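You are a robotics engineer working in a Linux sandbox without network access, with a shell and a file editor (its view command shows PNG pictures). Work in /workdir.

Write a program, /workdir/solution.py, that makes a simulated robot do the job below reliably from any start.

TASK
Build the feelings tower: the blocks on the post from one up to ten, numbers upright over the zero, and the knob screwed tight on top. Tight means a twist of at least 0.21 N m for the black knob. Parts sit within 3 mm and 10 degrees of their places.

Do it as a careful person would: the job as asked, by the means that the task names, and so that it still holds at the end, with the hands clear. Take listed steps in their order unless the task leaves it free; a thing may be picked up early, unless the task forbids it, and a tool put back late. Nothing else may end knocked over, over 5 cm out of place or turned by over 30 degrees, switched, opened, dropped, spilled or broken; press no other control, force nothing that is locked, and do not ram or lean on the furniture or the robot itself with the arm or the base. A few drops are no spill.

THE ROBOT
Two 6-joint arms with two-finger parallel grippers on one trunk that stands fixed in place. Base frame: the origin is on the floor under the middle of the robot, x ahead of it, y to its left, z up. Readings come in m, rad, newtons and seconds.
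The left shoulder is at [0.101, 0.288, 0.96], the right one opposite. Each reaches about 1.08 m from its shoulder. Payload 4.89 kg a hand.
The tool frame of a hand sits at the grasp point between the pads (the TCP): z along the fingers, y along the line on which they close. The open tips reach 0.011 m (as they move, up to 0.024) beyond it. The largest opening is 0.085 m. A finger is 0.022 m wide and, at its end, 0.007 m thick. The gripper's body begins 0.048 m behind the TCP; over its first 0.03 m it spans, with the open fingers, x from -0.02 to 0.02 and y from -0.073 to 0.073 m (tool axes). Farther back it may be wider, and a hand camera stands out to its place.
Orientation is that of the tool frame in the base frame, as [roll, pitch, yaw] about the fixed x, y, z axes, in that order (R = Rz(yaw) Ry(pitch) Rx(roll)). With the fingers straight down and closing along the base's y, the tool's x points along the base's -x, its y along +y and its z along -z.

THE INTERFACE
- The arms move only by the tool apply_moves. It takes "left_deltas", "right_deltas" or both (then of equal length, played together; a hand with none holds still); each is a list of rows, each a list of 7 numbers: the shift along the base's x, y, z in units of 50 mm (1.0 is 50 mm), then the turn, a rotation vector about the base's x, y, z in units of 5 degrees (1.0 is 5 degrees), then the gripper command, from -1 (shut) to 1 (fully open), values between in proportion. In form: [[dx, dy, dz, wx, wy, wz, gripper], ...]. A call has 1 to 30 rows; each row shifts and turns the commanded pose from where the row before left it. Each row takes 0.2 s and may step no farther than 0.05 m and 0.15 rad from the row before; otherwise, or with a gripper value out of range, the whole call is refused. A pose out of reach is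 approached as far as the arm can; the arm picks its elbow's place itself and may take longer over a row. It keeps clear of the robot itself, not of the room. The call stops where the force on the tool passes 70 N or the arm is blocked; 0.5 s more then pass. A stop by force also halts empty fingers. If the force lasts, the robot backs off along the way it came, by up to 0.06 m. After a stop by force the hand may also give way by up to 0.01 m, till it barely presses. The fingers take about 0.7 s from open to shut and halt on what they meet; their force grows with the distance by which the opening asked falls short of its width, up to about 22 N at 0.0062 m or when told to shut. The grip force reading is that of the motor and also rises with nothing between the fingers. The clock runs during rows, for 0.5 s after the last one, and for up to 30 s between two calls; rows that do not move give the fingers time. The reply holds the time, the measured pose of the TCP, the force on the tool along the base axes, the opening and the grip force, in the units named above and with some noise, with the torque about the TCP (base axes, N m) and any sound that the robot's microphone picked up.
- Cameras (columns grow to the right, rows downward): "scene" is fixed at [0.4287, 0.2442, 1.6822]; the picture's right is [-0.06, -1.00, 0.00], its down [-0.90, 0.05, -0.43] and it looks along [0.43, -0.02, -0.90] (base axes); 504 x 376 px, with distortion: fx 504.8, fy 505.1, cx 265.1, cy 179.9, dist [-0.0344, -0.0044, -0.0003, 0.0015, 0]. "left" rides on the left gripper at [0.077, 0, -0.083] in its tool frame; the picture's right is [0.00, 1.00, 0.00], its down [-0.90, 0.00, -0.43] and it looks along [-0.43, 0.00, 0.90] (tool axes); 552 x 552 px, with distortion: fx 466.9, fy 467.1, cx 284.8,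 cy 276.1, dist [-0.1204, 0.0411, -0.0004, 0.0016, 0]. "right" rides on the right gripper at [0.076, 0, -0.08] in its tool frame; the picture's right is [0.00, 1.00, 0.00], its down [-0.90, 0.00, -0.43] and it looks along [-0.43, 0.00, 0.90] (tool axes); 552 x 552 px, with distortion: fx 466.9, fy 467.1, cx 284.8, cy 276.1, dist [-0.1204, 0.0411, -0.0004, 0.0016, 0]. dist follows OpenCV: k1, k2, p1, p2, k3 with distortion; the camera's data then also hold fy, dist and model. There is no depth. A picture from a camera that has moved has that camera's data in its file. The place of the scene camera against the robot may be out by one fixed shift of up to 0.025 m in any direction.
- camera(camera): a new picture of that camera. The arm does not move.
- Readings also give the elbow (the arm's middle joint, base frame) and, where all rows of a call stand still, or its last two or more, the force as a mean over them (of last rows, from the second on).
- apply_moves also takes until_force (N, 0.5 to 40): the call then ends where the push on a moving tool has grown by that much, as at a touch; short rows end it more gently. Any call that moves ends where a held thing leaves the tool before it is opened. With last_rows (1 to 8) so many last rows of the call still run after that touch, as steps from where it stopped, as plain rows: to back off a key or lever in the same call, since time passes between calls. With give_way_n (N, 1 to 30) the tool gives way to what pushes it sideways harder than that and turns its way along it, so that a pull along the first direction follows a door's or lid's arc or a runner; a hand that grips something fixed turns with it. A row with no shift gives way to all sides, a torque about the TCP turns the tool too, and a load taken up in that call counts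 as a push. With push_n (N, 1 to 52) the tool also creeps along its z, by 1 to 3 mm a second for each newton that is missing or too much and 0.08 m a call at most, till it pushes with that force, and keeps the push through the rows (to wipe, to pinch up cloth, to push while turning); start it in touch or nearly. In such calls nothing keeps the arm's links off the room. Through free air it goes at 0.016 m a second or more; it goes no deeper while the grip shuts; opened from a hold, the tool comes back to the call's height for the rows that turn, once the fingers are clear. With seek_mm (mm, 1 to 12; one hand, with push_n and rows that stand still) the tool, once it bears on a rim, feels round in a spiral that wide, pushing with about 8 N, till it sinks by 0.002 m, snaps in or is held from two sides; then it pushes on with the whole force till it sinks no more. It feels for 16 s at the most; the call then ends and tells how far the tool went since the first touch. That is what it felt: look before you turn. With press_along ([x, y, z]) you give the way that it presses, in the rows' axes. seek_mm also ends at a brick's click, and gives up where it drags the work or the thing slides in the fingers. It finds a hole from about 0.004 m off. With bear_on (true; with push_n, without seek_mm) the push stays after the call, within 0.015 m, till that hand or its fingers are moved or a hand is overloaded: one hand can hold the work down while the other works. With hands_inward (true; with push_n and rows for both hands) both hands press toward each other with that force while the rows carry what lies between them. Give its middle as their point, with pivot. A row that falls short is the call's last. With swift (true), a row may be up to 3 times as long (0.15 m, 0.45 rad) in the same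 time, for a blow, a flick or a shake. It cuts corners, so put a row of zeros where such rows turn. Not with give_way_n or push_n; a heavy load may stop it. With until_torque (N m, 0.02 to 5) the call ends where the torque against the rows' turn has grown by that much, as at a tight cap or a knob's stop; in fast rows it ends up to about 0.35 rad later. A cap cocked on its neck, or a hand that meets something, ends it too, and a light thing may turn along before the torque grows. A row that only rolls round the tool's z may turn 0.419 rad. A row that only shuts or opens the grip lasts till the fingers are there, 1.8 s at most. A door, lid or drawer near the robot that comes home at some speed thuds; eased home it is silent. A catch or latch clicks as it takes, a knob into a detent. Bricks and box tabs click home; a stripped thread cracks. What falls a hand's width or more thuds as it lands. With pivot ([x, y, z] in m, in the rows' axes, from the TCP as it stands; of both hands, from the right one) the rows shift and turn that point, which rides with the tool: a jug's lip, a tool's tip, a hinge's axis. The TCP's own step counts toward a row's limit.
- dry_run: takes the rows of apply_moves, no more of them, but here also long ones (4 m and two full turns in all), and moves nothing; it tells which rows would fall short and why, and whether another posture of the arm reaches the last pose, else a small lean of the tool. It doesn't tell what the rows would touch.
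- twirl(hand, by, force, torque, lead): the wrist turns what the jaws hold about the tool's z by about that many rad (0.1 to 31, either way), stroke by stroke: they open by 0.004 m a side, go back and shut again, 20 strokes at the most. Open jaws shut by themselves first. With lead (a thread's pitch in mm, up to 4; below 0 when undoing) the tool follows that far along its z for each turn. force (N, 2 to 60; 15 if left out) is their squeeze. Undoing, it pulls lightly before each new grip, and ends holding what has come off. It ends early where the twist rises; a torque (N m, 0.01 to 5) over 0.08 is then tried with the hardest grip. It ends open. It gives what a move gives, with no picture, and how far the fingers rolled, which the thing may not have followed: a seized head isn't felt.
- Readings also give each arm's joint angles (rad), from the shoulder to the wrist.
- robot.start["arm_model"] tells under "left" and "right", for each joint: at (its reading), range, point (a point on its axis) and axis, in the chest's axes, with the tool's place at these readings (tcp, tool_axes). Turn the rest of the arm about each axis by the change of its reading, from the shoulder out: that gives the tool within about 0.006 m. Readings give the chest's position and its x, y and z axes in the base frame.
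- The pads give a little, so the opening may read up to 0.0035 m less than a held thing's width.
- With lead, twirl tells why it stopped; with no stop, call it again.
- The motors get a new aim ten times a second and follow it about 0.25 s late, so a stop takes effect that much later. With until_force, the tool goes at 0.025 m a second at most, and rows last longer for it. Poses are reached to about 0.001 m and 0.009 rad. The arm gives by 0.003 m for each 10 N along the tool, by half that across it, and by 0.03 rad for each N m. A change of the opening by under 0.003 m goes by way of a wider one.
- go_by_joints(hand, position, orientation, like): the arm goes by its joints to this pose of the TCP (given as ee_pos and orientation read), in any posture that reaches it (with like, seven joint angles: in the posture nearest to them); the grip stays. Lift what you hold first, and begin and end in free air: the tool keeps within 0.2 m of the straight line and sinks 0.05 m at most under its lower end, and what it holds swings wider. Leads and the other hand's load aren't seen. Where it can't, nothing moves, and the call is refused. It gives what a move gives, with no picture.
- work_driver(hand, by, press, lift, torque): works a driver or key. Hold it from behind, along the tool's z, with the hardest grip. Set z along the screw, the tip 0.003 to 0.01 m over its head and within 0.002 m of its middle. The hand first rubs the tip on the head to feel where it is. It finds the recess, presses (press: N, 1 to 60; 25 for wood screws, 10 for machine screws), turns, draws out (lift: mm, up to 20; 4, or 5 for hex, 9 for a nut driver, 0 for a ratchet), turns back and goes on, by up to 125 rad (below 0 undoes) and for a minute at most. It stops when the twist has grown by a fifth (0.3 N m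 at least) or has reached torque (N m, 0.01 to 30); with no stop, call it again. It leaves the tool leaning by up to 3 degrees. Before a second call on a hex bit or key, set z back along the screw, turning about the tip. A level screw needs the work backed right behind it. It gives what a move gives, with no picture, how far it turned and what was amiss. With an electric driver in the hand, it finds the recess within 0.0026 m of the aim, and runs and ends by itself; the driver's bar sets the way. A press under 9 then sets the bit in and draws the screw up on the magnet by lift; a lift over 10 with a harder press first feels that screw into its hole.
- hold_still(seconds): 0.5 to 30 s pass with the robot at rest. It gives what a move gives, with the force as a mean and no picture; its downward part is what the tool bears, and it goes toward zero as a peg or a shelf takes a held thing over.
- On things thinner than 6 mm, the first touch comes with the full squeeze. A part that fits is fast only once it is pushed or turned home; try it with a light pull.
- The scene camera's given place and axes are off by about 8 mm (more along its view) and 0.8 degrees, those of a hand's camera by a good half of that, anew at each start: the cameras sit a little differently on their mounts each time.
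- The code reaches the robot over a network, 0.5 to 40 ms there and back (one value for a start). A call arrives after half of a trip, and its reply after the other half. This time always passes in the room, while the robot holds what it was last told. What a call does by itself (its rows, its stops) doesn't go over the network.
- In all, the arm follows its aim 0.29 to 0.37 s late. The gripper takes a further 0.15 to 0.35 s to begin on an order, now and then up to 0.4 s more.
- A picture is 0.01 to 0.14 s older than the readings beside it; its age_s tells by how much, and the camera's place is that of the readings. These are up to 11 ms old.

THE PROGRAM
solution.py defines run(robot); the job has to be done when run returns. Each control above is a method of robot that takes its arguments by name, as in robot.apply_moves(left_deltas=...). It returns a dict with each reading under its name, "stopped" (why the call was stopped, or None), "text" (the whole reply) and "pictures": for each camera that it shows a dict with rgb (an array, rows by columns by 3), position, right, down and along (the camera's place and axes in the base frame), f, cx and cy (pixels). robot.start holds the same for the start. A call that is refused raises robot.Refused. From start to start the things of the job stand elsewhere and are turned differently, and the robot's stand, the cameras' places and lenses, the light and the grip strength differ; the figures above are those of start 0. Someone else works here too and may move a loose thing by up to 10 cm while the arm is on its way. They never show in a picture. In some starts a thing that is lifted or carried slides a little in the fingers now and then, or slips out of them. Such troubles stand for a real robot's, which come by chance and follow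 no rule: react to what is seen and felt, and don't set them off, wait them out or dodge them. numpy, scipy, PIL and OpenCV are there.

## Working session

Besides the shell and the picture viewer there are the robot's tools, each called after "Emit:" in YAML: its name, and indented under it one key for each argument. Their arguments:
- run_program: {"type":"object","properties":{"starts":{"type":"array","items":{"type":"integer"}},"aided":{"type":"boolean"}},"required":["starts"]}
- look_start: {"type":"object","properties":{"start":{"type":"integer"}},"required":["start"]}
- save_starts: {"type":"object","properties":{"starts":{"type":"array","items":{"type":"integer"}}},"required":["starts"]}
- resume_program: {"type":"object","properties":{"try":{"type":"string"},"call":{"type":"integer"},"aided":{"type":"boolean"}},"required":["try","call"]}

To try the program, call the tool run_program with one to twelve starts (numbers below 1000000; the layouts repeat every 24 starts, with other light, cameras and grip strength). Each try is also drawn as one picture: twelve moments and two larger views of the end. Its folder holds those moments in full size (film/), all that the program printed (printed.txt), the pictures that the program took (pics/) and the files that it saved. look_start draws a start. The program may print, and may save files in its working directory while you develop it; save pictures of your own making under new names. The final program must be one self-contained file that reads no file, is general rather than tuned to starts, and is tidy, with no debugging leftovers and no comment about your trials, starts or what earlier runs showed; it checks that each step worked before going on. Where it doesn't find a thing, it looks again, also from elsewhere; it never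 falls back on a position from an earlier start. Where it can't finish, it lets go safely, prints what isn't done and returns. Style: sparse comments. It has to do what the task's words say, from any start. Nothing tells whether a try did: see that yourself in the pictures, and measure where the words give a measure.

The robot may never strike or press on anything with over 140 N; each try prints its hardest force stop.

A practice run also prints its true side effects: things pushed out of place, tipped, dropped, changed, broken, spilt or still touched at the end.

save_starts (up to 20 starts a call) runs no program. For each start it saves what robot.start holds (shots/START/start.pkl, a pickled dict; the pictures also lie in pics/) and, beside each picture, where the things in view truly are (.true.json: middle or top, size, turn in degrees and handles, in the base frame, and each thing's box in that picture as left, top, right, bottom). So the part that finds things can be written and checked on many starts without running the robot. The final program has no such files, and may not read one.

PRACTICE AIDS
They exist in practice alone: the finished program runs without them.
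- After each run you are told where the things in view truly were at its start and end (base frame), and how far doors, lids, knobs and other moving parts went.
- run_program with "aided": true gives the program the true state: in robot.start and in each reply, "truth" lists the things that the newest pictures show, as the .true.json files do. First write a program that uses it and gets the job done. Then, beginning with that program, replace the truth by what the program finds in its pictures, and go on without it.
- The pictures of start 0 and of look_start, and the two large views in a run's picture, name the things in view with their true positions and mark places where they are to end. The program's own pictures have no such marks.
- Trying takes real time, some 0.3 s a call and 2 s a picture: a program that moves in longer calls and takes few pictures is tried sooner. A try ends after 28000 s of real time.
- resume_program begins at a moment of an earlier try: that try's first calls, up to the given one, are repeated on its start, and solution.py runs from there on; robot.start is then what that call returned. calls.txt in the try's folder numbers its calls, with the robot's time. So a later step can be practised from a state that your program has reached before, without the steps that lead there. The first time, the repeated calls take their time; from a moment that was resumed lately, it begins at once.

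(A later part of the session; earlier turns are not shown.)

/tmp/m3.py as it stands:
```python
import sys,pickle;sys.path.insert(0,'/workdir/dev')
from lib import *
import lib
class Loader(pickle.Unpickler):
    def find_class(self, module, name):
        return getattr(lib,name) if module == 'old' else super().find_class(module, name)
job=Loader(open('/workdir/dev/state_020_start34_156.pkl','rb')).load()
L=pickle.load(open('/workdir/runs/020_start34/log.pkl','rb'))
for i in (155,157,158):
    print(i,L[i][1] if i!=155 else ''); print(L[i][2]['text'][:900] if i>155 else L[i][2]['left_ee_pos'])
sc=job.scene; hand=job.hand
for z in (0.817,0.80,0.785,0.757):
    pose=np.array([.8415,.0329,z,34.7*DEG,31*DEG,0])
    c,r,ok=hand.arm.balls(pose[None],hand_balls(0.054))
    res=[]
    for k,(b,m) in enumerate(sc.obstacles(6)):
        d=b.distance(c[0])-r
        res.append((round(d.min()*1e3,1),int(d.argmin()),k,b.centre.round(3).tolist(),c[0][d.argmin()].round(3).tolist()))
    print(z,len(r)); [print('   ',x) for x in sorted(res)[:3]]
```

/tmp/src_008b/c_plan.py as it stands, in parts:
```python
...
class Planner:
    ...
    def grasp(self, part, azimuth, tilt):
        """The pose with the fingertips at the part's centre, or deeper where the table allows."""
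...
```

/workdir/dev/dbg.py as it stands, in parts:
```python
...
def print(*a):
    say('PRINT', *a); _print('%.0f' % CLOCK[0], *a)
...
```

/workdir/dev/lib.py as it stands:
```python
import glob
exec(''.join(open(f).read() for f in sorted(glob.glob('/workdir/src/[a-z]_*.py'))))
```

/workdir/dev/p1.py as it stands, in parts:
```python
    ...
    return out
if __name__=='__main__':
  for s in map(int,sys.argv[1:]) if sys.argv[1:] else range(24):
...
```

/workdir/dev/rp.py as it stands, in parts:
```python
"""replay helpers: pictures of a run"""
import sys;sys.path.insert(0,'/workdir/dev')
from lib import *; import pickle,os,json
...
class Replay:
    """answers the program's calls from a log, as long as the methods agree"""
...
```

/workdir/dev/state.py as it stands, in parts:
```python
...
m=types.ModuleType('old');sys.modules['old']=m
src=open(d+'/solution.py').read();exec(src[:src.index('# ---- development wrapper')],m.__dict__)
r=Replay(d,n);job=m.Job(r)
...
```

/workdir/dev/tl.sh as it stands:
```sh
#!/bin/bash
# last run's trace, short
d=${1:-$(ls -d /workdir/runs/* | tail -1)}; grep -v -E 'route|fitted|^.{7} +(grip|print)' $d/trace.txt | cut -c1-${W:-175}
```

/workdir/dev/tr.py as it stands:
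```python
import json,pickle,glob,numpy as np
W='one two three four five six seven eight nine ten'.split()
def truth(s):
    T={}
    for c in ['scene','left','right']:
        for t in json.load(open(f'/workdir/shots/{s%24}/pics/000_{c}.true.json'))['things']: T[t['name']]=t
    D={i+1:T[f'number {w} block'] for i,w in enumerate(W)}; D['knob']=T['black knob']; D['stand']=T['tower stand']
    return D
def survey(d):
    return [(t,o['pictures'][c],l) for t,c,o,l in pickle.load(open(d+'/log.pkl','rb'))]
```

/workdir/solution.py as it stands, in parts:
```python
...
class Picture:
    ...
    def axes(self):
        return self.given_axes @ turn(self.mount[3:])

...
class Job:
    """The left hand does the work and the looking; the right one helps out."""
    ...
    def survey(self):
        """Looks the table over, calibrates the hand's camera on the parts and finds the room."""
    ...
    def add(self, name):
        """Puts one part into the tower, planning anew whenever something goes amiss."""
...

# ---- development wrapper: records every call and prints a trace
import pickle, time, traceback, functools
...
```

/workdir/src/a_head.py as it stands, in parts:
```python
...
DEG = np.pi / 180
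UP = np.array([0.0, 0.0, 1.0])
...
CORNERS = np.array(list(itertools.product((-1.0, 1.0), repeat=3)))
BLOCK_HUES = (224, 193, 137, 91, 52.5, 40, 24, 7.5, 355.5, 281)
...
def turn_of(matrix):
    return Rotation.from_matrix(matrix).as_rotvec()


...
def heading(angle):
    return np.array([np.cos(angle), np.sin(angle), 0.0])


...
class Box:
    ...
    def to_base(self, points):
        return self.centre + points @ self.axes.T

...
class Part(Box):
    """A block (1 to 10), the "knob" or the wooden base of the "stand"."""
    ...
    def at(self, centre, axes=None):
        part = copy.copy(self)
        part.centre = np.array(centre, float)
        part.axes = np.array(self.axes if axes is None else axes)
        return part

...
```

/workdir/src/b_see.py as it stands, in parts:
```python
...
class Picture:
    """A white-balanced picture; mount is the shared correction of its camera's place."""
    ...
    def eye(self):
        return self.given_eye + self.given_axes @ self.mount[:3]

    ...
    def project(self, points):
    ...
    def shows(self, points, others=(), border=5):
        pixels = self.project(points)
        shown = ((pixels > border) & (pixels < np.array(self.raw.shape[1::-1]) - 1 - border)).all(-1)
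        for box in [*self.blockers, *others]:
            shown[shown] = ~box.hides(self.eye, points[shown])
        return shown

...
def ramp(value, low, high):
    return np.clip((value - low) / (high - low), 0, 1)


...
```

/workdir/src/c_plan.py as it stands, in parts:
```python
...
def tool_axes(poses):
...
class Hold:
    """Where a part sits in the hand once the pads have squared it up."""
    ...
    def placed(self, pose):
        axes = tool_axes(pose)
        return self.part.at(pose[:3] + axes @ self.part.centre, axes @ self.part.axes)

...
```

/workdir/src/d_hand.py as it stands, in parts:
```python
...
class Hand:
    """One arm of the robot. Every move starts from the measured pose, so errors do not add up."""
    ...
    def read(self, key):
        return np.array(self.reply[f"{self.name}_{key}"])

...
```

```bash
cd /workdir && sed -n 250,432p src/b_see.py; ls runs/020_start34/pics | sed -n 1,400p | grep png | tr '\n' ' ' | cut -c1-1500
```

```text
            nudge(part, ON_TABLE @ step[7 + 3 * i:10 + 3 * i] + step[6] * FREE[2])
    return table


def likeness(name, picture, height):
    """A map of how much each cell looks like the part."""
    rgb, valid = picture.table_map(height)
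    if name != "knob":
        return colour_of(name, rgb) * valid
    grey = cv2.GaussianBlur(np.log(rgb.max(-1) + 4), (0, 0), 1)
    around = cv2.morphologyEx(grey, cv2.MORPH_CLOSE, cv2.getStructuringElement(cv2.MORPH_ELLIPSE, (33, 33)))
    return ramp(around - grey, 0.15, 0.5) * greyness(cv2.GaussianBlur(rgb, (0, 0), 1.5)) * valid


def guesses(name, picture, table, any_side=False):
    """Poses on the table at which the part's silhouette covers a patch of its colour."""
    model = Part(name)
    height = table + model.rise()
    like, valid = likeness(name, picture, height), picture.table_map(height)[1]
    cell = 3 if name == "stand" else 1
    votes = ((2 * like - 0.8) * valid).astype(np.float32)[::cell, ::cell]
    across = 2 * model.half[1] / MAP_CELL / cell
    pad = int(4 * np.linalg.norm(model.half) / MAP_CELL / cell)
    padded = np.pad(votes, pad)
    density = cv2.blur(like.astype(np.float32)[::cell, ::cell], (int(across), int(across)))
    found = []
    for _ in range(6 if name == "knob" else 3):
        peak = np.array(np.unravel_index(density.argmax(), density.shape))
        if density.max() < 0.3:
            break
        cv2.circle(density, peak[::-1].tolist(), int(1.3 * across), 0, -1)
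        patch = padded[peak[0]:peak[0] + 2 * pad, peak[1]:peak[1] + 2 * pad]
        for side in model.resting_axes()[:3 if any_side else 1]:
            best = None
            for yaw in np.arange(0, 180, 180 if name == "knob" and side[2, 2] > 0.9 else 7.5) * DEG:
                part = model.at(map_point(peak * cell, 0), yawed(yaw) @ side)
                part.centre[2] = table + part.rise()
                ring = map_cell(part.to_base(part.shape), picture.eye, height) / cell
                low = np.floor(ring.min(0))
                stamp = np.zeros(np.minimum(np.ceil(ring.max(0) - low) + 1, 2 * pad).astype(int), np.float32)
                cv2.fillConvexPoly(stamp, cv2.convexHull(((ring - low)[:, ::-1] * 16).astype(np.int32)), 1, shift=4)
                cover = cv2.matchTemplate(patch, stamp, cv2.TM_CCORR)
                if best is None or cover.max() > best[0]:
                    place = np.array(np.unravel_index(cover.argmax(), cover.shape)) + peak - pad
                    part.centre[:2] += (place - low) * cell * MAP_CELL
                    best = cover.max(), cover.max() / max(stamp.sum(), 1), part
            if best[1] > 0.3:
                found.append(best[2])
    return found


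def tumbled(part, pictures, table):
    """Poses in every turn at the point near the part where the pictures agree on its colour."""
    heights = table + np.arange(0.01, 0.06, 0.008)
    cells = map_point(np.moveaxis(np.indices(MAP_SHAPE), 0, -1), part.centre[2])
    near = np.linalg.norm(cells - part.centre, axis=-1) < 0.08
    density = np.array([near * sum(cv2.GaussianBlur(likeness(part.name, picture, height), (0, 0), 8)
                                   for picture in pictures) for height in heights])
    level, *cell = np.unravel_index(density.argmax(), density.shape)
    turns = Rotation.random(80 if part.is_block else 25, RANDOM).as_matrix()
    return [part.at(map_point(cell, heights[level]), axes) for axes in turns]


def track_of(name, pictures, table):
    """The part and its sightings in the pictures of a camera that is not yet calibrated, or None."""
    found = []
    for picture in pictures:
        for part in guesses(name, picture, table):
            share, sightings = fit(part, [picture])
            if share > 0.6 and sightings[0].in_view > 0.6:
                found.append((share, part, picture))
    if not found:
        return None
    groups = [[b for b in found if np.linalg.norm(a[1].centre - b[1].centre) < 0.025] for a in found]
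    group = max(groups, key=lambda members: sum(member[0] ** 3 for member in members))
    best = max(group, key=lambda member: member[0])[1]
    fits = [fit(best.at(part.centre), [picture]) for _, part, picture in group]
    return best, [sighting for share, sightings in fits if share > 0.6 for sighting in sightings]


def ink(part, picture, middle, along, across, others=()):
    """Amount of print on a patch of a face (own axes; along x across points out), None if unseen."""
    normal = part.axes @ np.cross(along, across)
    view = picture.eye - part.to_base(middle)
    facing = normal @ view / np.linalg.norm(normal) / np.linalg.norm(view)
    detail = facing * picture.focal[0] / np.linalg.norm(view) * 0.001
    u, v = (np.linspace(-1, 1, int(2 * np.linalg.norm(axis) / 0.0005) + 1) for axis in (along, across))
    points = part.to_base(middle + u[:, None, None] * along + v[None, :, None] * across)
    others = [box for box in others if box is not part]
    if detail < 0.55 or picture.shows(points[::3, ::3].copy(), others).mean() < 0.85:
        return None
    grey = np.log(picture.sample(picture.project(points)).mean(-1) + 4)
    kernel = np.ones((9, 9), np.uint8)
    dark = part.name in (4, 5, 6, 7, "stand")
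    strokes = cv2.morphologyEx(grey, cv2.MORPH_BLACKHAT if dark else cv2.MORPH_TOPHAT, kernel)
    return float(np.sort(strokes.ravel())[-strokes.size // 4:].mean()), detail


def prints_of(part):
    """The patches that carry print: (middle, along, across) in the part's own axes."""
    (x, y, z), (ex, ey, ez) = part.half, np.eye(3)
    if part.name == "stand":
        return [(np.array([0, -0.035, z]), 0.045 * ex, 0.006 * ey)]
    return [(np.array([x - 0.0068, 0.0085 - y, z]), 0.005 * ex, 0.0065 * ey),
            (np.array([0, -y, 0]), 0.006 * ex, 0.007 * ez)]


def read_print(part, pictures, others=()):
    """Turns the part, among the poses that look alike, so that its print is where it is seen.

    Gives the lead of the best pose over the next one."""
    flips = [np.eye(3), np.diag([-1.0, -1, 1])]
    if part.is_block:
        flips += [flip @ np.diag([1.0, -1, -1]) for flip in flips]
    if part.name == 1:
        flips += [flip @ yawed(np.pi / 2) for flip in flips]
    scores = []
    for flip in flips:
        trial, score = part.at(part.centre, part.axes @ flip), 0.0
        for patch in prints_of(part):
            seen = [ink(trial, picture, *patch, [b for b in others if b is not part]) for picture in pictures]
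            seen = np.array([s for s in seen if s])
            if len(seen):
                score += np.average(np.clip(seen[:, 0] / 0.16 - 1, -1, 1), weights=seen[:, 1] ** 2)
        scores.append(score)
    scores[0] += 0.05
    order = np.argsort(-np.array(scores))
    part.axes = part.axes @ flips[order[0]]
    return scores[order[0]] - scores[order[1]]


def log_slopes(picture, height, axis, gap):
    """Step of each colour's logarithm across gap cells of a map, zero where it is not valid."""
    rgb, valid = picture.table_map(height)
    logs = cv2.GaussianBlur(np.log(rgb + 4), (0, 0), 0.7)
    valid = ndimage.minimum_filter(valid, 2 * gap + 3, mode="constant")
    return (np.roll(logs, -gap, axis) - np.roll(logs, gap, axis)) * valid[..., None]


def find_wall(pictures, table):
    """The y of the table's left edge, where the wall stands."""
    score = np.zeros(MAP_SHAPE[1])
    rows = slice(*((np.array([0.62, 1.0]) - MAP_ORIGIN[0]) / MAP_CELL).astype(int))
    for picture in pictures:
        slopes = log_slopes(picture, table, 1, 1)[rows]
        sharp = slopes - (np.roll(slopes, 3, 1) + np.roll(slopes, -3, 1)) / 2
        tint = sharp[..., 1] - sharp[..., ::2].mean(-1)
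        for signal, cap in ((sharp.mean(-1), 0.06), (tint, 0.02)):
            pieces = np.clip(signal, -cap, cap)[:240].reshape(6, 40, -1).mean(1) / cap
            score += np.abs(pieces).mean(0) ** 2
    ys = MAP_ORIGIN[1] + np.arange(MAP_SHAPE[1]) * MAP_CELL
    score[ys < 0.5] = 0
    return ys[score.argmax()]


def find_speaker(pictures, table):
    """The tall white box beside the work, by the four edges of its top."""
    half = int(round(SPEAKER_SIZE[0] / 2 / MAP_CELL))
    edges = np.zeros((4,) + MAP_SHAPE)
    for picture in pictures:
        for axis in (0, 1):
            step = np.clip(log_slopes(picture, table + SPEAKER_SIZE[2], axis, 2).mean(-1), -0.3, 0.3)
            step = ndimage.uniform_filter1d(step, 2 * half - 6, axis=1 - axis)
            edges[2 * axis] += np.roll(step, half, axis)
            edges[2 * axis + 1] -= np.roll(step, -half, axis)
    score = edges.mean(0) + edges.min(0)
    cell = np.unravel_index(score.argmax(), MAP_SHAPE)
    return Box(map_point(cell, table + SPEAKER_SIZE[2] / 2), np.eye(3), SPEAKER_SIZE)


def find_sheet(pictures, table):
    """The instruction sheet that leans behind the work, by its bright lower edge."""
    step = sum(np.clip(log_slopes(picture, table, 0, 3).mean(-1), -0.1, 0.25) for picture in pictures)
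    rows, columns = np.indices(MAP_SHAPE).astype(np.float32)
    length, best = int(0.42 / MAP_CELL), (-np.inf,)
    for slant in np.arange(-0.3, 0.3, 0.01):
        sheared = cv2.remap(step, columns, rows + np.float32(slant) * (columns - MAP_SHAPE[1] / 2), cv2.INTER_LINEAR)
        score = ndimage.uniform_filter1d(sheared, length, axis=1, mode="constant")
        score[:int((0.92 - MAP_ORIGIN[0]) / MAP_CELL)] = 0
        best = max(best, (score.max(), slant, *np.unravel_index(score.argmax(), MAP_SHAPE)))
    _, slant, row, column = best
    foot = map_point([row + slant * (column - MAP_SHAPE[1] / 2), column], table)
    return leaning_card(foot, -np.arctan(slant))
000_left.png 000_right.png 000_scene.png 003_left.png 006_left.png 008_left.png 011_left.png 013_left.png 016_left.png 019_left.png 025_left.png 028_left.png 030_left.png 038_left.png 041_left.png 048_left.png 050_left.png 056_left.png 058_left.png 069_left.png 071_left.png 078_left.png 081_left.png 083_left.png 093_left.png 095_left.png 101_left.png 104_left.png 106_left.png 114_left.png 116_left.png 123_left.png 126_left.png 128_left.png 137_left.png 139_left.png 146_left.png 148_left.png 150_left.png 160_left.png 162_left.png 168_left.png 170_left.png 172_left.png 182_left.png 184_left.png 189_left.png 191_left.png 197_left.png 203_left.png 210_left.png 212_left.png 214_left.png 223_left.png 225_left.png 231_left.png 233_left.png 235_left.png 245_left.png 247_left.png 252_left.png 255_left.png 257_left.png 266_left.png 268_left.png 275_left.png 282_left.png 288_left.png 290_left.png 292_left.png 302_left.png 304_left.png 309_left.png 311_left.png 313_left.png 320_left.png 322_left.png 327_left.png 329_left.png 331_left.png 
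```

View /workdir/runs/020_start34/film/07_258s.png

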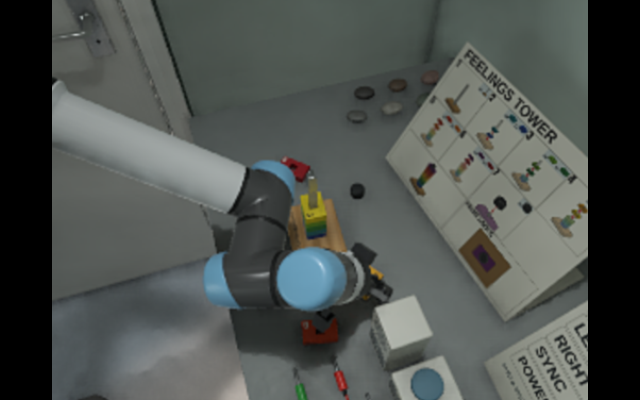

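```bash
cd /workdir && grep -h '^.\{7\}room' runs/0{06,07,08,09,10,11,20}*/trace.txt /dev/null | cut -c8-70 | paste - <(grep -l '^.\{7\}room' runs/0{06,07,08,09,10,11,20}*/trace.txt) ; cat > /tmp/m4.py <<'E'
exec(open('/tmp/m3.py').read().split("for i in (155")[0])
S=2
sc=job.scene
pics=job.pictures[6][-7:]
outs=[]
for pic in pics:
    big=cv2.resize(pic.raw[...,::-1].copy(),None,fx=S,fy=S,interpolation=cv2.INTER_CUBIC)
    b=sc.speaker
    P=b.to_base(CORNERS*b.half)
    if pic.shows(P).sum()<3: continue
    for i in range(8):
        for j in range(i):
            if (CORNERS[i]!=CORNERS[j]).sum()==1:
                uv=pic.project(P[i]+np.linspace(0,1,10)[:,None]*(P[j]-P[i]))
                cv2.polylines(big,[((uv+.5)*S-.5).round().astype(np.int32)],False,(0,255,0),1,cv2.LINE_AA)
    c=(pic.project(b.centre+0.03*UP)*S).astype(int).clip(300,552*S-300)
    outs.append(big[c[1]-300:c[1]+300,c[0]-300:c[0]+300])
print(len(outs))
while len(outs)%3: outs.append(outs[0]*0)
cv2.imwrite('/tmp/o.png',np.vstack([np.hstack(outs[i:i+3]) for i in range(0,len(outs),3)]))
E
python /tmp/m4.py
```

```text
room 0.667 [0.854 0.013 0.792] [1.004 0.227 0.73 ] table 0.7763	runs/007_start13/trace.txt
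room 0.8755 [0.859 0.064 0.793] [1.012 0.284 0.731] table 0.740	runs/007_start16/trace.txt
room 0.6175 [ 0.858 -0.038  0.792] [1.016 0.12  0.729] table 0.	runs/008_start27/trace.txt
room 0.6175 [ 0.858 -0.037  0.793] [0.973 0.236 0.73 ] table 0.	runs/008_start28/trace.txt
room 0.667 [0.856 0.015 0.793] [1.006 0.226 0.73 ] table 0.7301	runs/008_start37/trace.txt
room 0.616 [ 0.858 -0.035  0.793] [1.029 0.142 0.73 ] table 0.7	runs/008_start45/trace.txt
room 0.5680000000000001 [ 0.858 -0.089  0.792] [1.023 0.13  0.7	runs/010_start24/trace.txt
room 0.6175 [ 0.858 -0.037  0.793] [1.031 0.178 0.731] table 0.	runs/010_start29/trace.txt
room 0.5695 [ 0.854 -0.088  0.793] [1.04  0.121 0.731] table 0.	runs/011_start26/trace.txt
room 0.6175 [ 0.858 -0.037  0.793] [1.027 0.176 0.73 ] table 0.	runs/011_start39/trace.txt
room 0.619 [ 0.858 -0.037  0.793] [1.04  0.174 0.731] table 0.7	runs/011_start42/trace.txt
room 0.619 [ 0.858 -0.037  0.793] [0.973 0.238 0.73 ] table 0.7	runs/011_start52/trace.txt
room 0.6175 [ 0.858 -0.038  0.793] [1.024 0.16  0.73 ] table 0.	runs/020_start31/trace.txt
room 0.6175 [ 0.858 -0.037  0.793] [1.013 0.202 0.73 ] table 0.	runs/020_start32/trace.txt
room 0.5695 [ 0.858 -0.09   0.792] [1.033 0.097 0.729] table 0.	runs/020_start34/trace.txt
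room 0.619 [ 0.856 -0.037  0.793] [1.028 0.136 0.731] table 0.7	runs/020_start41/trace.txt
3grep: runs/006*/trace.txt: No such file or directory
grep: runs/009*/trace.txt: No such file or directory
grep: runs/006*/trace.txt: No such file or directory
grep: runs/009*/trace.txt: No such file or directory
```

View /tmp/o.png

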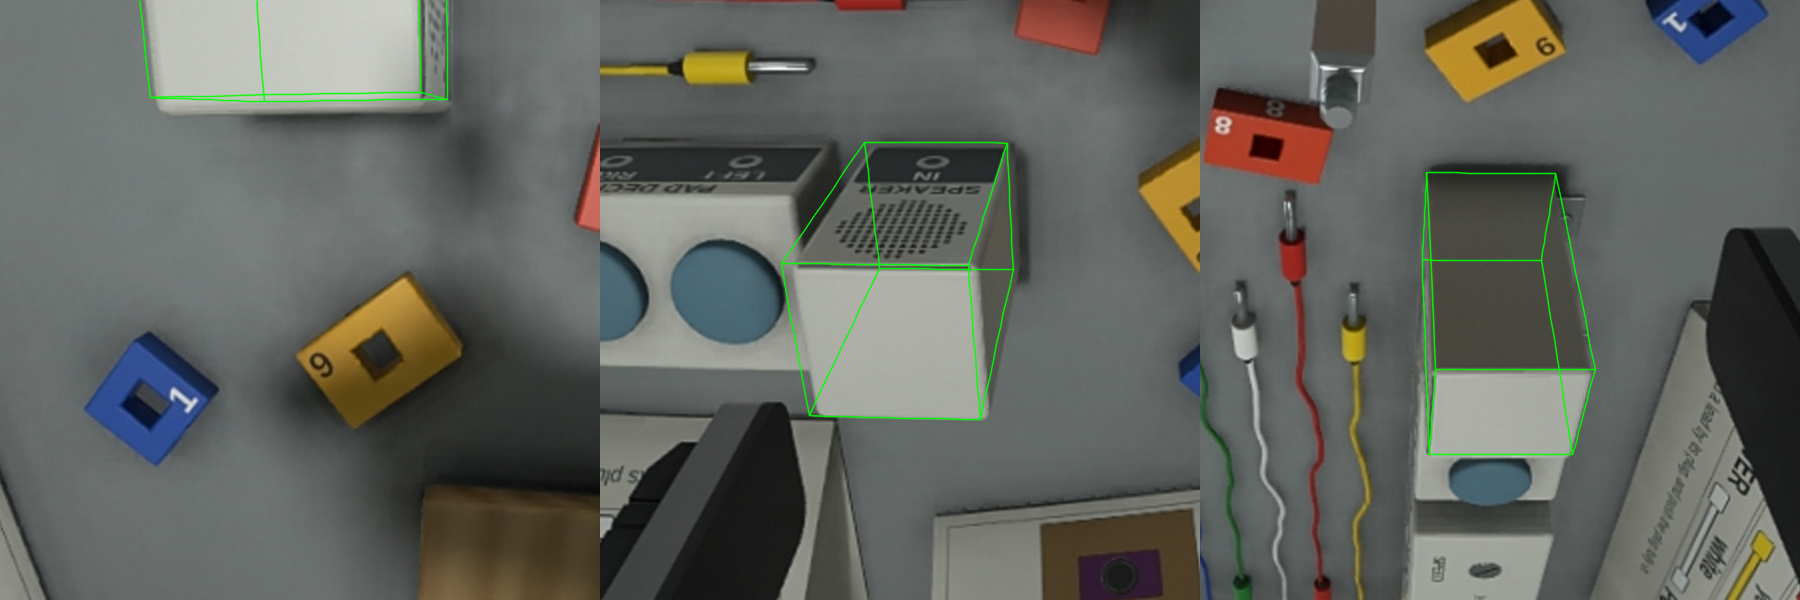

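```bash
cd /workdir && cat > dev/mkheld.py <<'E'
"""replays runs and stores every in-hand inspection: dev/held/RUN.pkl"""
import sys,pickle,types,os,io,contextlib
sys.path.insert(0,'/workdir/dev')
from rp import Replay
import numpy as np
os.makedirs('/workdir/dev/held',exist_ok=True)
for d in sys.argv[1:]:
    m=types.ModuleType('old');sys.modules['old']=m
    src=open(d+'/solution.py').read();exec(src[:src.index('# ---- development wrapper')],m.__dict__)
    r=Replay(d);job=m.Job(r);rec=[];grasp=[0,None]
    old=m.Job.inspect
    def inspect(self):
        h=self.hand.hold
        if h is not grasp[1]: grasp[0]+=1
        e=dict(name=h.part.name,grasp=grasp[0],before=(h.part.centre.copy(),h.part.axes.copy()),pose=self.hand.pose,mount=self.mount.copy(),gain=self.gain.copy(),width=self.hand.width,stacked=self.scene.stacked)
        seen=old(self);h=self.hand.hold;grasp[1]=h
        e.update(call=r.i,file=r.F[r.i],data=r.L[r.i][2]['pictures']['left'],after=(h.part.centre.copy(),h.part.axes.copy()),seen=seen,time=r.L[r.i][2].get('time_s'))
        rec.append(e);return seen
    m.Job.inspect=inspect
    try:
        with contextlib.redirect_stdout(io.StringIO()):
            job.survey()
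            for name in (*m.BLOCKS,'knob'): job.add(name)
        end='done'
    except Exception as e: end=repr(e)
    pickle.dump(rec,open('/workdir/dev/held/%s.pkl'%d.rstrip('/').split('/')[-1],'wb'))
    print(d,len(rec),end,r.i,len(r.L),flush=True)
E
export OMP_NUM_THREADS=1; (python dev/mkheld.py runs/020_* runs/008_start27 runs/008_start28 > /tmp/h1.out 2>&1 &) ; python dev/mkheld.py runs/011_* runs/008_start37 runs/008_start45 runs/010_*; sleep 5; cat /tmp/h1.out
```

```text
Still running in the background as job /tmp/bash_jobs.1000/cac9abebc636 (pid 5840).
```

```bash
cat /tmp/h1.out /tmp/bash_jobs.1000/cac9abebc636/stdout; ps aux | grep mkheld | head; free -m
```

```text
runs/020_start31 36 done 271 275
runs/020_start32 77 GiveUp('block 9 could not be put on') 604 606
runs/020_start34 44 done 322 326
runs/020_start41 36 done 284 288
runs/008_start27 47 done 334 339
runs/008_start28 43 done 377 382
agent     6102  0.0  0.0   4320  2664 ?        S    05:50   0:00 grep mkheld
               total        used        free      shared  buff/cache   available
Mem:            3984         670        3209          13         329        3314
Swap:              0           0           0
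```

```bash
cd /workdir && kill -- -$(cat /tmp/bash_jobs.1000/cac9abebc636/pid); export OMP_NUM_THREADS=1; (for r in 011_start39 011_start42 011_start52; do timeout 130 python dev/mkheld.py runs/$r; done > /tmp/h1.out 2>&1 &) ; for r in 008_start37 008_start45 010_start24 010_start29; do timeout 130 python dev/mkheld.py runs/$r; done; cat /tmp/h1.out; ls dev/held
```

```text
runs/008_start37 38 done 275 280
runs/008_start45 44 done 301 306
runs/010_start24 1 End((23, 'camera')) 23 61
runs/010_start29 2 End((33, 'camera')) 33 568
runs/011_start39 48 GiveUp('there is no place to lay the knob down') 346 348
<string>:430: RuntimeWarning: invalid value encountered in scalar divide
008_start27.pkl
008_start28.pkl
008_start37.pkl
008_start45.pkl
010_start24.pkl
010_start29.pkl
011_start39.pkl
020_start31.pkl
020_start32.pkl
020_start34.pkl
020_start41.pkl
```

```bash
cd /workdir && cat > dev/h1.py <<'E'
"""re-runs the in-hand fit on the stored pictures"""
import sys,pickle;sys.path.insert(0,'/workdir/dev')
from lib import *
import lib
class FakeHand:
    def fingers(s): return Hand.fingers(s)
def load(e):
    p=dict(e['data']);p['rgb']=cv2.imread(e['file'] if e['file'].startswith('/') else '/workdir/'+e['file'])[...,::-1].copy()
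    return Picture(p,e['mount'],e['gain'],[Box([0,0,0],np.eye(3),[1e-3]*3)])
def pitch(axes):
    up=axes[:,np.abs(axes[1]).argmin() if abs(axes[1,2])>.5 else 2]
    return np.arctan2(-up[0],-up[2])/DEG
def rerun(run):
    rec=pickle.load(open('/workdir/dev/held/%s.pkl'%run,'rb'));out=[];g=None
    job=Job.__new__(Job);job.hand=FakeHand()
    for e in rec:
        if e['name']=='knob': continue
        ax=tool_axes(e['pose']);job.hand.pose=e['pose'];job.hand.width=e['width']
        if e['grasp']!=g:
            g=e['grasp'];p=Part(e['name']).at(e['pose'][:3]+ax@e['before'][0],ax@e['before'][1]);job.hand.hold=Hold(p,e['pose'][:3],ax)
        pic=load(e);job.look=lambda:pic
        b=job.hand.hold.part;best=[0]
        f=lib.fit
        def fit2(*a,**k):
            r=f(*a,**k);best[0]=max(best[0],r[0]);return r
        lib.fit=fit2;seen=job.inspect();lib.fit=f
        a=job.hand.hold.part
        d=turn_of(a.axes@b.axes.T)[1]/DEG
        out.append(dict(e,run=run,d=(a.centre-b.centre)*1e3,dp=d,share=best[0],seen=seen,new=job.hand.hold.placed(e['pose'])))
    return out
RUNS='008_start27 008_start28 008_start37 008_start45 020_start31 020_start32 020_start34 020_start41 011_start39'.split()
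def sheet(es,path='/tmp/o.png',S=1.6):
    ims=[]
    for e in es:
        pic=load(e);big=cv2.resize(pic.raw[...,::-1].copy(),None,fx=S,fy=S,interpolation=cv2.INTER_CUBIC)
        uv=pic.project(e['new'].to_base(e['new'].shape))
        for i in range(8):
            for j in range(i):
                if (CORNERS[i]!=CORNERS[j]).sum()==1: cv2.line(big,tuple(((uv[i]+.5)*S-.5).round().astype(int)),tuple(((uv[j]+.5)*S-.5).round().astype(int)),(0,255,0),1,cv2.LINE_AA)
        im=big[int(240*S):int(490*S),int(150*S):int(420*S)].copy()
        cv2.putText(im,'%s %d'%(e['run'][-2:],e['call']),(3,18),0,.6,(255,255,255),2);ims.append(im)
    while len(ims)%4: ims.append(ims[0]*0)
    cv2.imwrite(path,np.vstack([np.hstack(ims[i:i+4]) for i in range(0,len(ims),4)]))
if __name__=='__main__':
    allr=[]
    for run in RUNS:
        out=rerun(run);allr+=out
        d=np.array([[*e['d'],e['dp']] for e in out])
        print(run,len(out),'rms',np.sqrt((d**2).mean(0)).round(2),'share %.2f min %.2f'%(np.mean([e['share'] for e in out]),min(e['share'] for e in out)))
    bad=[e for e in allr if abs(e['dp'])>2.5 or abs(e['d'][0])>2 or not e['seen']]
    for e in bad:
        if not(e['run']=='020_start32' and e['call']>360): print(e['run'],e['call'],e['name'],'g',e['grasp'],e['d'].round(1),'dp %.1f share %.2f'%(e['dp'],e['share']))
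    print(len(bad))
    pickle.dump(allr,open('/tmp/allr.pkl','wb'))
E
time OMP_NUM_THREADS=1 python dev/h1.py
```

```text
008_start27 43 rms [0.38 0.36 0.38 0.47] share 0.88 min 0.66
008_start28 40 rms [0.62 0.36 0.26 4.88] share 0.85 min 0.78
008_start37 35 rms [0.28 0.37 0.29 0.49] share 0.84 min 0.69
008_start45 41 rms [0.46 0.42 0.53 0.98] share 0.87 min 0.70
020_start31 33 rms [1.02 0.33 0.9  0.14] share 0.92 min 0.80
020_start32 77 rms [1.02 0.38 0.98 1.73] share 0.87 min 0.71
020_start34 41 rms [1.14 0.45 1.05 1.03] share 0.86 min 0.66
020_start41 33 rms [0.39 0.33 0.48 0.73] share 0.91 min 0.85
011_start39 35 rms [0.85 0.48 1.26 1.65] share 0.85 min 0.70
008_start28 97 1 g 1 [ 3.5  0.5 -0.5] dp -30.9 share 0.80
008_start45 241 9 g 13 [ 1.1 -0.5  1.8] dp 4.3 share 0.70
008_start45 243 9 g 13 [-1.8  0.  -1.8] dp -4.3 share 0.92
020_start31 21 1 g 1 [-5.6  0.3  5. ] dp -0.1 share 0.82
020_start32 20 1 g 1 [-6.5 -0.1  4.1] dp 1.7 share 0.74
020_start32 324 9 g 21 [1.1 0.4 1.6] dp 3.9 share 0.72
020_start32 349 9 g 23 [1.4 0.  1.9] dp 4.1 share 0.74
020_start34 20 1 g 1 [-6.4  0.5  5.4] dp 0.0 share 0.96
020_start34 24 1 g 1 [ 2.3  0.5 -2.6] dp 0.8 share 0.75
020_start34 198 7 g 9 [0.5 0.  0.6] dp 3.5 share 0.68
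020_start34 200 7 g 9 [-0.5 -0.1 -0.5] dp -3.4 share 0.87
020_start34 271 10 g 13 [ 0.  -1.3  1. ] dp 2.8 share 0.66
020_start41 203 9 g 11 [ 1.6 -0.3  2. ] dp 4.1 share 0.95
011_start39 32 1 g 2 [3.1 0.9 5.5] dp 2.3 share 0.83
011_start39 141 6 g 8 [2.8 0.2 3. ] dp 4.8 share 0.90
011_start39 158 7 g 9 [ 1.2 -0.   0.1] dp -7.5 share 0.76
011_start39 228 9 g 14 [ 0.8 -0.1  3.1] dp 2.7 share 0.83
29
real	0m26.032s
user	0m25.081s
sys	0m0.388s
```

```bash
cd /workdir && cat > /tmp/h2.py <<'E'
import sys;sys.path.insert(0,'/workdir/dev')
from h1 import *
allr=pickle.load(open('/tmp/allr.pkl','rb'))
want=[tuple(x.split(':')) for x in sys.argv[1:]]
sheet([e for w in want for e in allr if e['run'][-2:]==w[0] and e['call']==int(w[1])])
E
W=200 dev/tl.sh runs/020_start34 | sed -n 3,26p; python /tmp/h2.py 34:20 34:24 34:27 34:29 32:20 31:21 45:241 45:243 34:198 34:200 34:271 41:203
```

```text
  21.1 print stand[788.6, 165.0, 747.0] yaw -94 up 1.00 lead 1.50
  21.1 print 1[948.1, 58.8, 738.5] yaw -133 up 1.00 lead 1.00
  21.1 > pick 1[948.1, 58.8, 738.5] yaw -133 up 1.00
  21.1  best_grasp 1[948.1, 58.8, 738.5] yaw -133 up 1.00 -> [(940.6 73.9 755.3|-63.5 45.0 0.0) hold[0.0, -0.0, 23.8]]  
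  37.3  confirm 1 pic15 -> True 1[947.7, 59.2, 738.4] yaw -132 up 1.00 share 1.00 
  40.8  feel (940.2 74.2 755.2|-63.4 45.0 -0.0) 6 -> False (940.3 75.0 754.9|-63.1 45.0 0.1) F [-0.6, 0.5, 0.0] 
  44.4  inspect -> True hold[-7.1, -0.1, 30.1] 1[951.8, 50.3, 797.2] yaw -153 up 1.00 share 0.96 
  44.4 > thread 1
  50.0  inspect -> True hold[-5.7, -0.4, 28.3] 1[697.2, 172.8, 964.9] yaw -94 up 1.00 share 0.83 
  50.0  confirm stand pic22 -> True stand[789.1, 164.9, 746.9] yaw -94 up 1.00 share 1.00 
  51.8  inspect -> True hold[-3.4, 0.1, 25.8] 1[786.6, 165.5, 964.7] yaw -95 up 1.00 share 0.75 
  56.6  feel (768.0 166.5 945.7|-4.5 46.8 0.0) 7 -> True (767.7 167.3 972.7|-4.9 46.8 -0.3) F [-0.3, -0.1, 0.2] 
  59.6  inspect -> True hold[-3.1, 0.4, 25.3] 1[699.1, 172.3, 964.0] yaw -94 up 1.00 share 0.76 
  59.6  confirm stand pic31 -> True stand[788.9, 165.3, 746.9] yaw -94 up 1.00 share 1.00 
  61.2  inspect -> True hold[-3.5, -0.1, 25.2] 1[790.5, 166.0, 964.8] yaw -94 up 1.00 share 0.76 
  64.9  feel (768.1 167.0 944.4|-4.4 46.9 0.0) 7 -> True (768.3 166.9 972.6|-4.2 47.1 0.1) F [-0.5, 0.3, 1.0] 
  68.1  inspect -> True hold[-3.8, 0.3, 25.8] 1[699.4, 175.3, 962.7] yaw -94 up 1.00 share 0.76 
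  68.1  confirm stand pic39 -> True stand[789.1, 165.0, 746.9] yaw -94 up 1.00 share 1.00 
  70.0  inspect -> True hold[-4.0, -0.0, 25.5] 1[788.7, 163.1, 965.8] yaw -94 up 1.00 share 0.79 
  72.6  feel (767.8 166.6 944.4|-4.4 46.8 0.0) 7 -> True (767.9 167.0 972.5|-4.4 47.2 -0.1) F [0.5, -0.3, 0.1] 
  75.8  inspect -> True hold[-3.0, 0.5, 24.7] 1[698.1, 172.1, 964.3] yaw -95 up 1.00 share 0.77 
  75.8  confirm stand pic46 -> True stand[789.3, 165.1, 746.9] yaw -94 up 1.00 share 1.00 
  77.6  inspect -> True hold[-3.6, -0.0, 25.1] 1[789.0, 164.9, 965.1] yaw -94 up 1.00 share 0.80 
  79.2  feel (768.5 166.8 944.5|-4.4 46.8 0.0) 7 -> True (768.1 166.1 972.4|-4.4 47.7 -0.1) F [0.2, -0.7, 0.3] 
```

View /tmp/o.png

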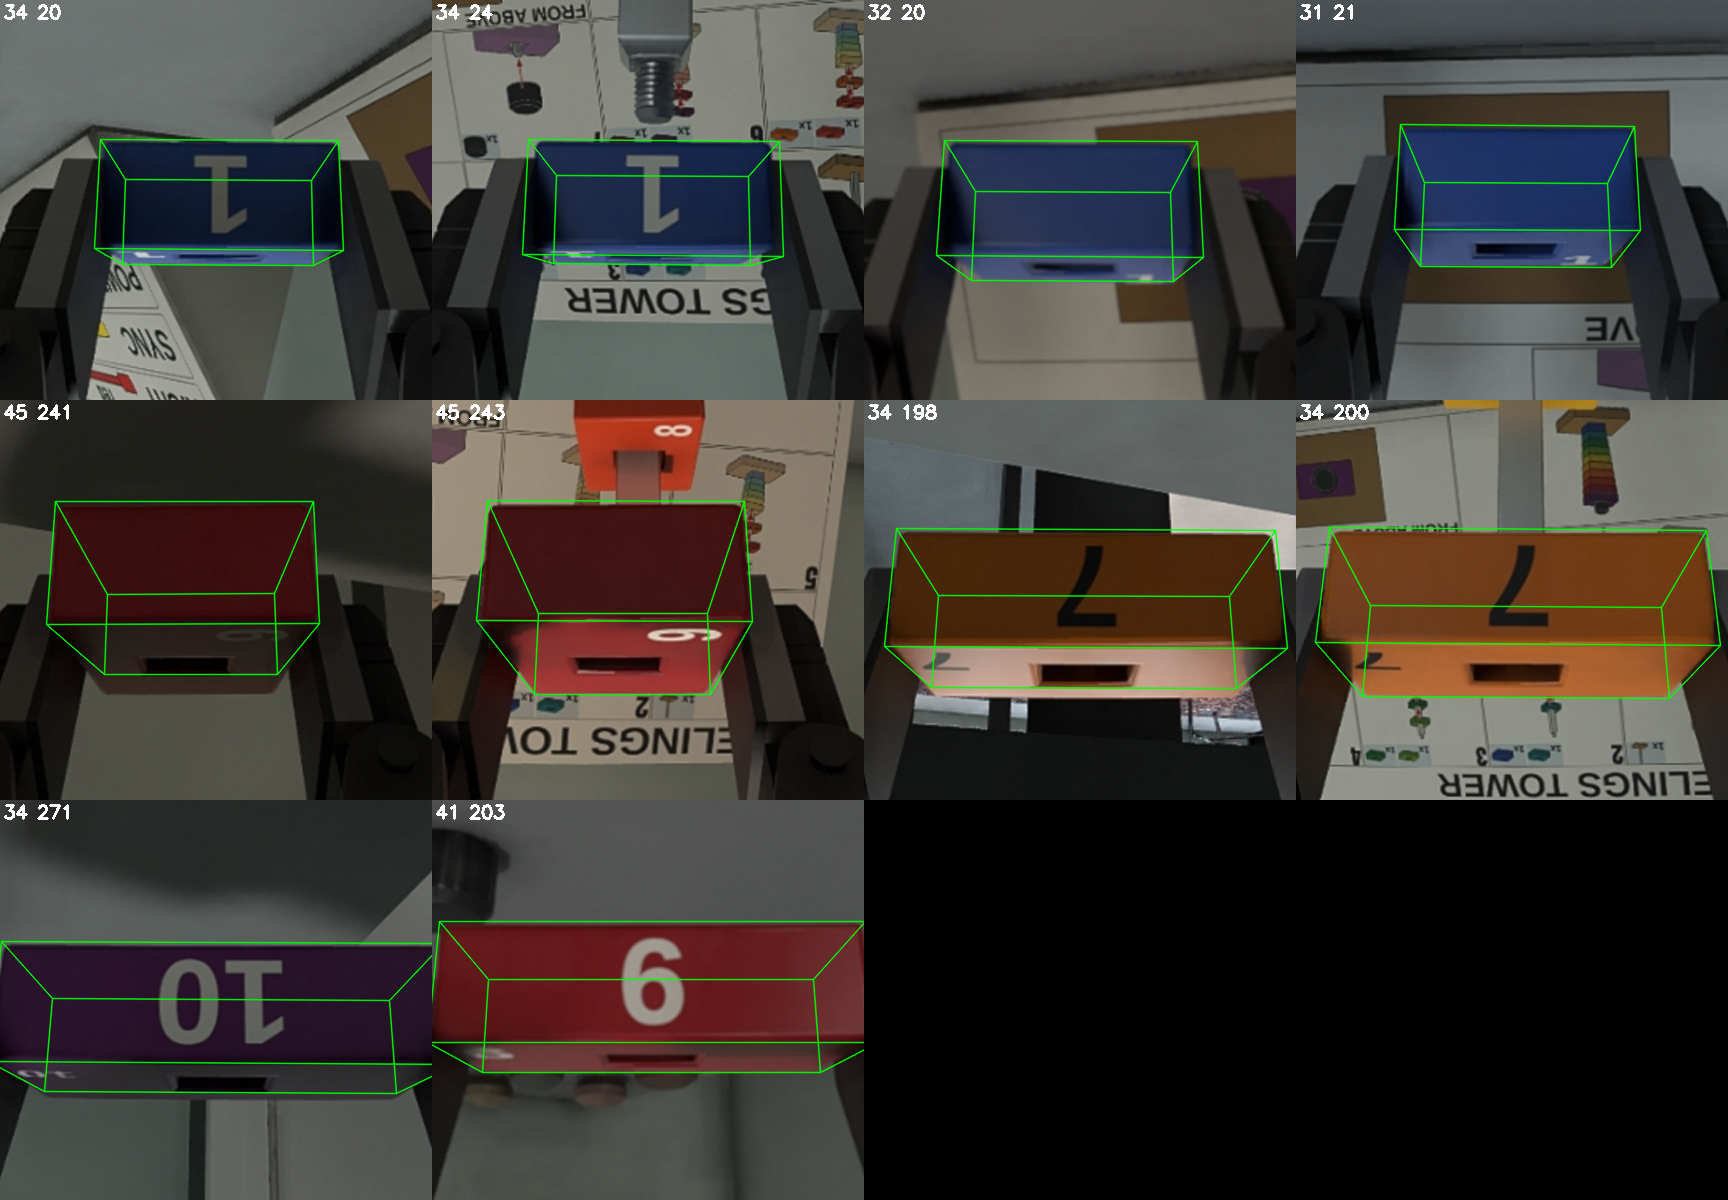

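```bash
cd /workdir && cp -r src /tmp/src_before_held && cat > /tmp/h3.py <<'E'
import sys;sys.path.insert(0,'/workdir/dev')
import h1
from h1 import *
strict=lib.colour_of
def make(w,span,lo,hi):
    def colour_of(name,rgb):
        hsv = cv2.cvtColor(rgb.reshape(1, -1, 3), cv2.COLOR_RGB2HSV).reshape(rgb.shape)
        hue, s, v = np.moveaxis(hsv, -1, 0)
        off = np.abs((hue - BLOCK_HUES[name-1] + 180) % 360 - 180)
        loose=ramp(s,lo,hi)*(1-ramp(off,span,1.5*span))*ramp(s*v,1.5,4)
        return (1-w)*strict(name,rgb)+w*loose
    return colour_of
for cfg in [None,(0.55,22,.12,.24),(0.55,22,.18,.3),(1,22,.15,.3),(0.7,25,.14,.3)]:
    lib.colour_of=make(*cfg) if cfg else strict
    allr=[]
    for run in RUNS: allr+=[e for e in rerun(run) if not(run=='020_start32' and e['call']>420)]
    ok=[e for e in allr if e['run'] not in('011_start39',) and not (e['name']==1 and e['call']<23) and (e['run'][-2:],e['call']) not in (('28',97),('41',203))]
    D=np.array([[*(tool_axes(e['pose'])@e['d'])@np.array([heading(e['pose'][3]),UP]).T,e['dp']] for e in ok])
    print(cfg,'rms h,v,p',np.sqrt((D**2).mean(0)).round(2),'share %.2f'%np.mean([e['share'] for e in ok]),'min %.2f'%min(e['share'] for e in ok),
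      [(e['run'][-2:],e['call'],e['name'],*d.round(1).tolist()) for e,d in zip(ok,D) if abs(d[0])>1.6 or abs(d[2])>2],flush=True)
E
OMP_NUM_THREADS=1 python /tmp/h3.py
```

```text
None rms h,v,p [0.42 0.47 0.81] share 0.88 min 0.66 [('27', 234, 8, -0.1, -1.4, 2.1), ('45', 241, 9, 0.2, -2.0, 4.3), ('45', 243, 9, 0.1, 2.6, -4.3), ('32', 324, 9, 0.2, -1.9, 3.9), ('32', 349, 9, 0.0, -2.4, 4.1), ('32', 362, 9, 0.1, -1.8, 3.7), ('32', 376, 9, -0.6, -2.3, 4.1), ('32', 402, 9, 0.1, -1.8, 3.8), ('32', 415, 9, -0.2, -2.2, 4.0), ('34', 24, 1, -3.4, 0.1, 0.8), ('34', 198, 7, -0.1, -0.7, 3.5), ('34', 200, 7, 0.0, 0.7, -3.4), ('34', 271, 10, 0.6, -0.8, 2.8), ('34', 273, 10, 0.1, 1.0, -2.2)]
(0.55, 22, 0.12, 0.24) rms h,v,p [0.42 0.47 2.05] share 0.86 min 0.45 [('32', 215, 6, -3.6, -6.3, 35.5), ('32', 217, 6, 1.3, 0.8, -3.3), ('34', 167, 6, 0.2, 0.4, 2.1), ('34', 271, 10, 0.6, -0.8, 2.7), ('34', 273, 10, 0.0, 1.0, -2.1)]
(0.55, 22, 0.18, 0.3) rms h,v,p [0.42 0.47 2.06] share 0.86 min 0.47 [('32', 215, 6, -3.6, -6.4, 35.6), ('32', 217, 6, 0.8, 1.0, -3.6), ('34', 24, 1, -2.0, -0.1, 0.4), ('34', 271, 10, 0.6, -0.8, 2.8), ('34', 273, 10, 0.1, 1.0, -2.2)]
(1, 22, 0.15, 0.3) rms h,v,p [0.67 0.93 5.84] share 0.83 min 0.48 [('31', 106, 5, -6.2, 9.9, -66.1), ('32', 191, 6, -6.2, 10.1, -69.9), ('32', 215, 6, -4.2, -6.1, 35.5), ('32', 217, 6, 0.5, 0.9, -3.5), ('34', 271, 10, 0.6, -0.8, 2.7), ('34', 273, 10, 0.0, 1.0, -2.1)]
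(0.7, 25, 0.14, 0.3) rms h,v,p [0.66 0.92 5.88] share 0.83 min 0.47 [('31', 106, 5, -6.3, 9.7, -67.3), ('32', 191, 6, -6.2, 10.0, -69.8), ('32', 215, 6, -4.0, -6.2, 35.5), ('32', 217, 6, -0.1, 1.1, -3.7), ('34', 24, 1, -1.6, -0.1, 0.3), ('34', 271, 10, 0.6, -0.8, 2.7), ('34', 273, 10, 0.0, 1.0, -2.2)]
```

```bash
cd /workdir && python /tmp/h2.py 32:215 32:217 31:106 32:191 34:167 27:234 34:273 32:349
```

```text
(no output)
```

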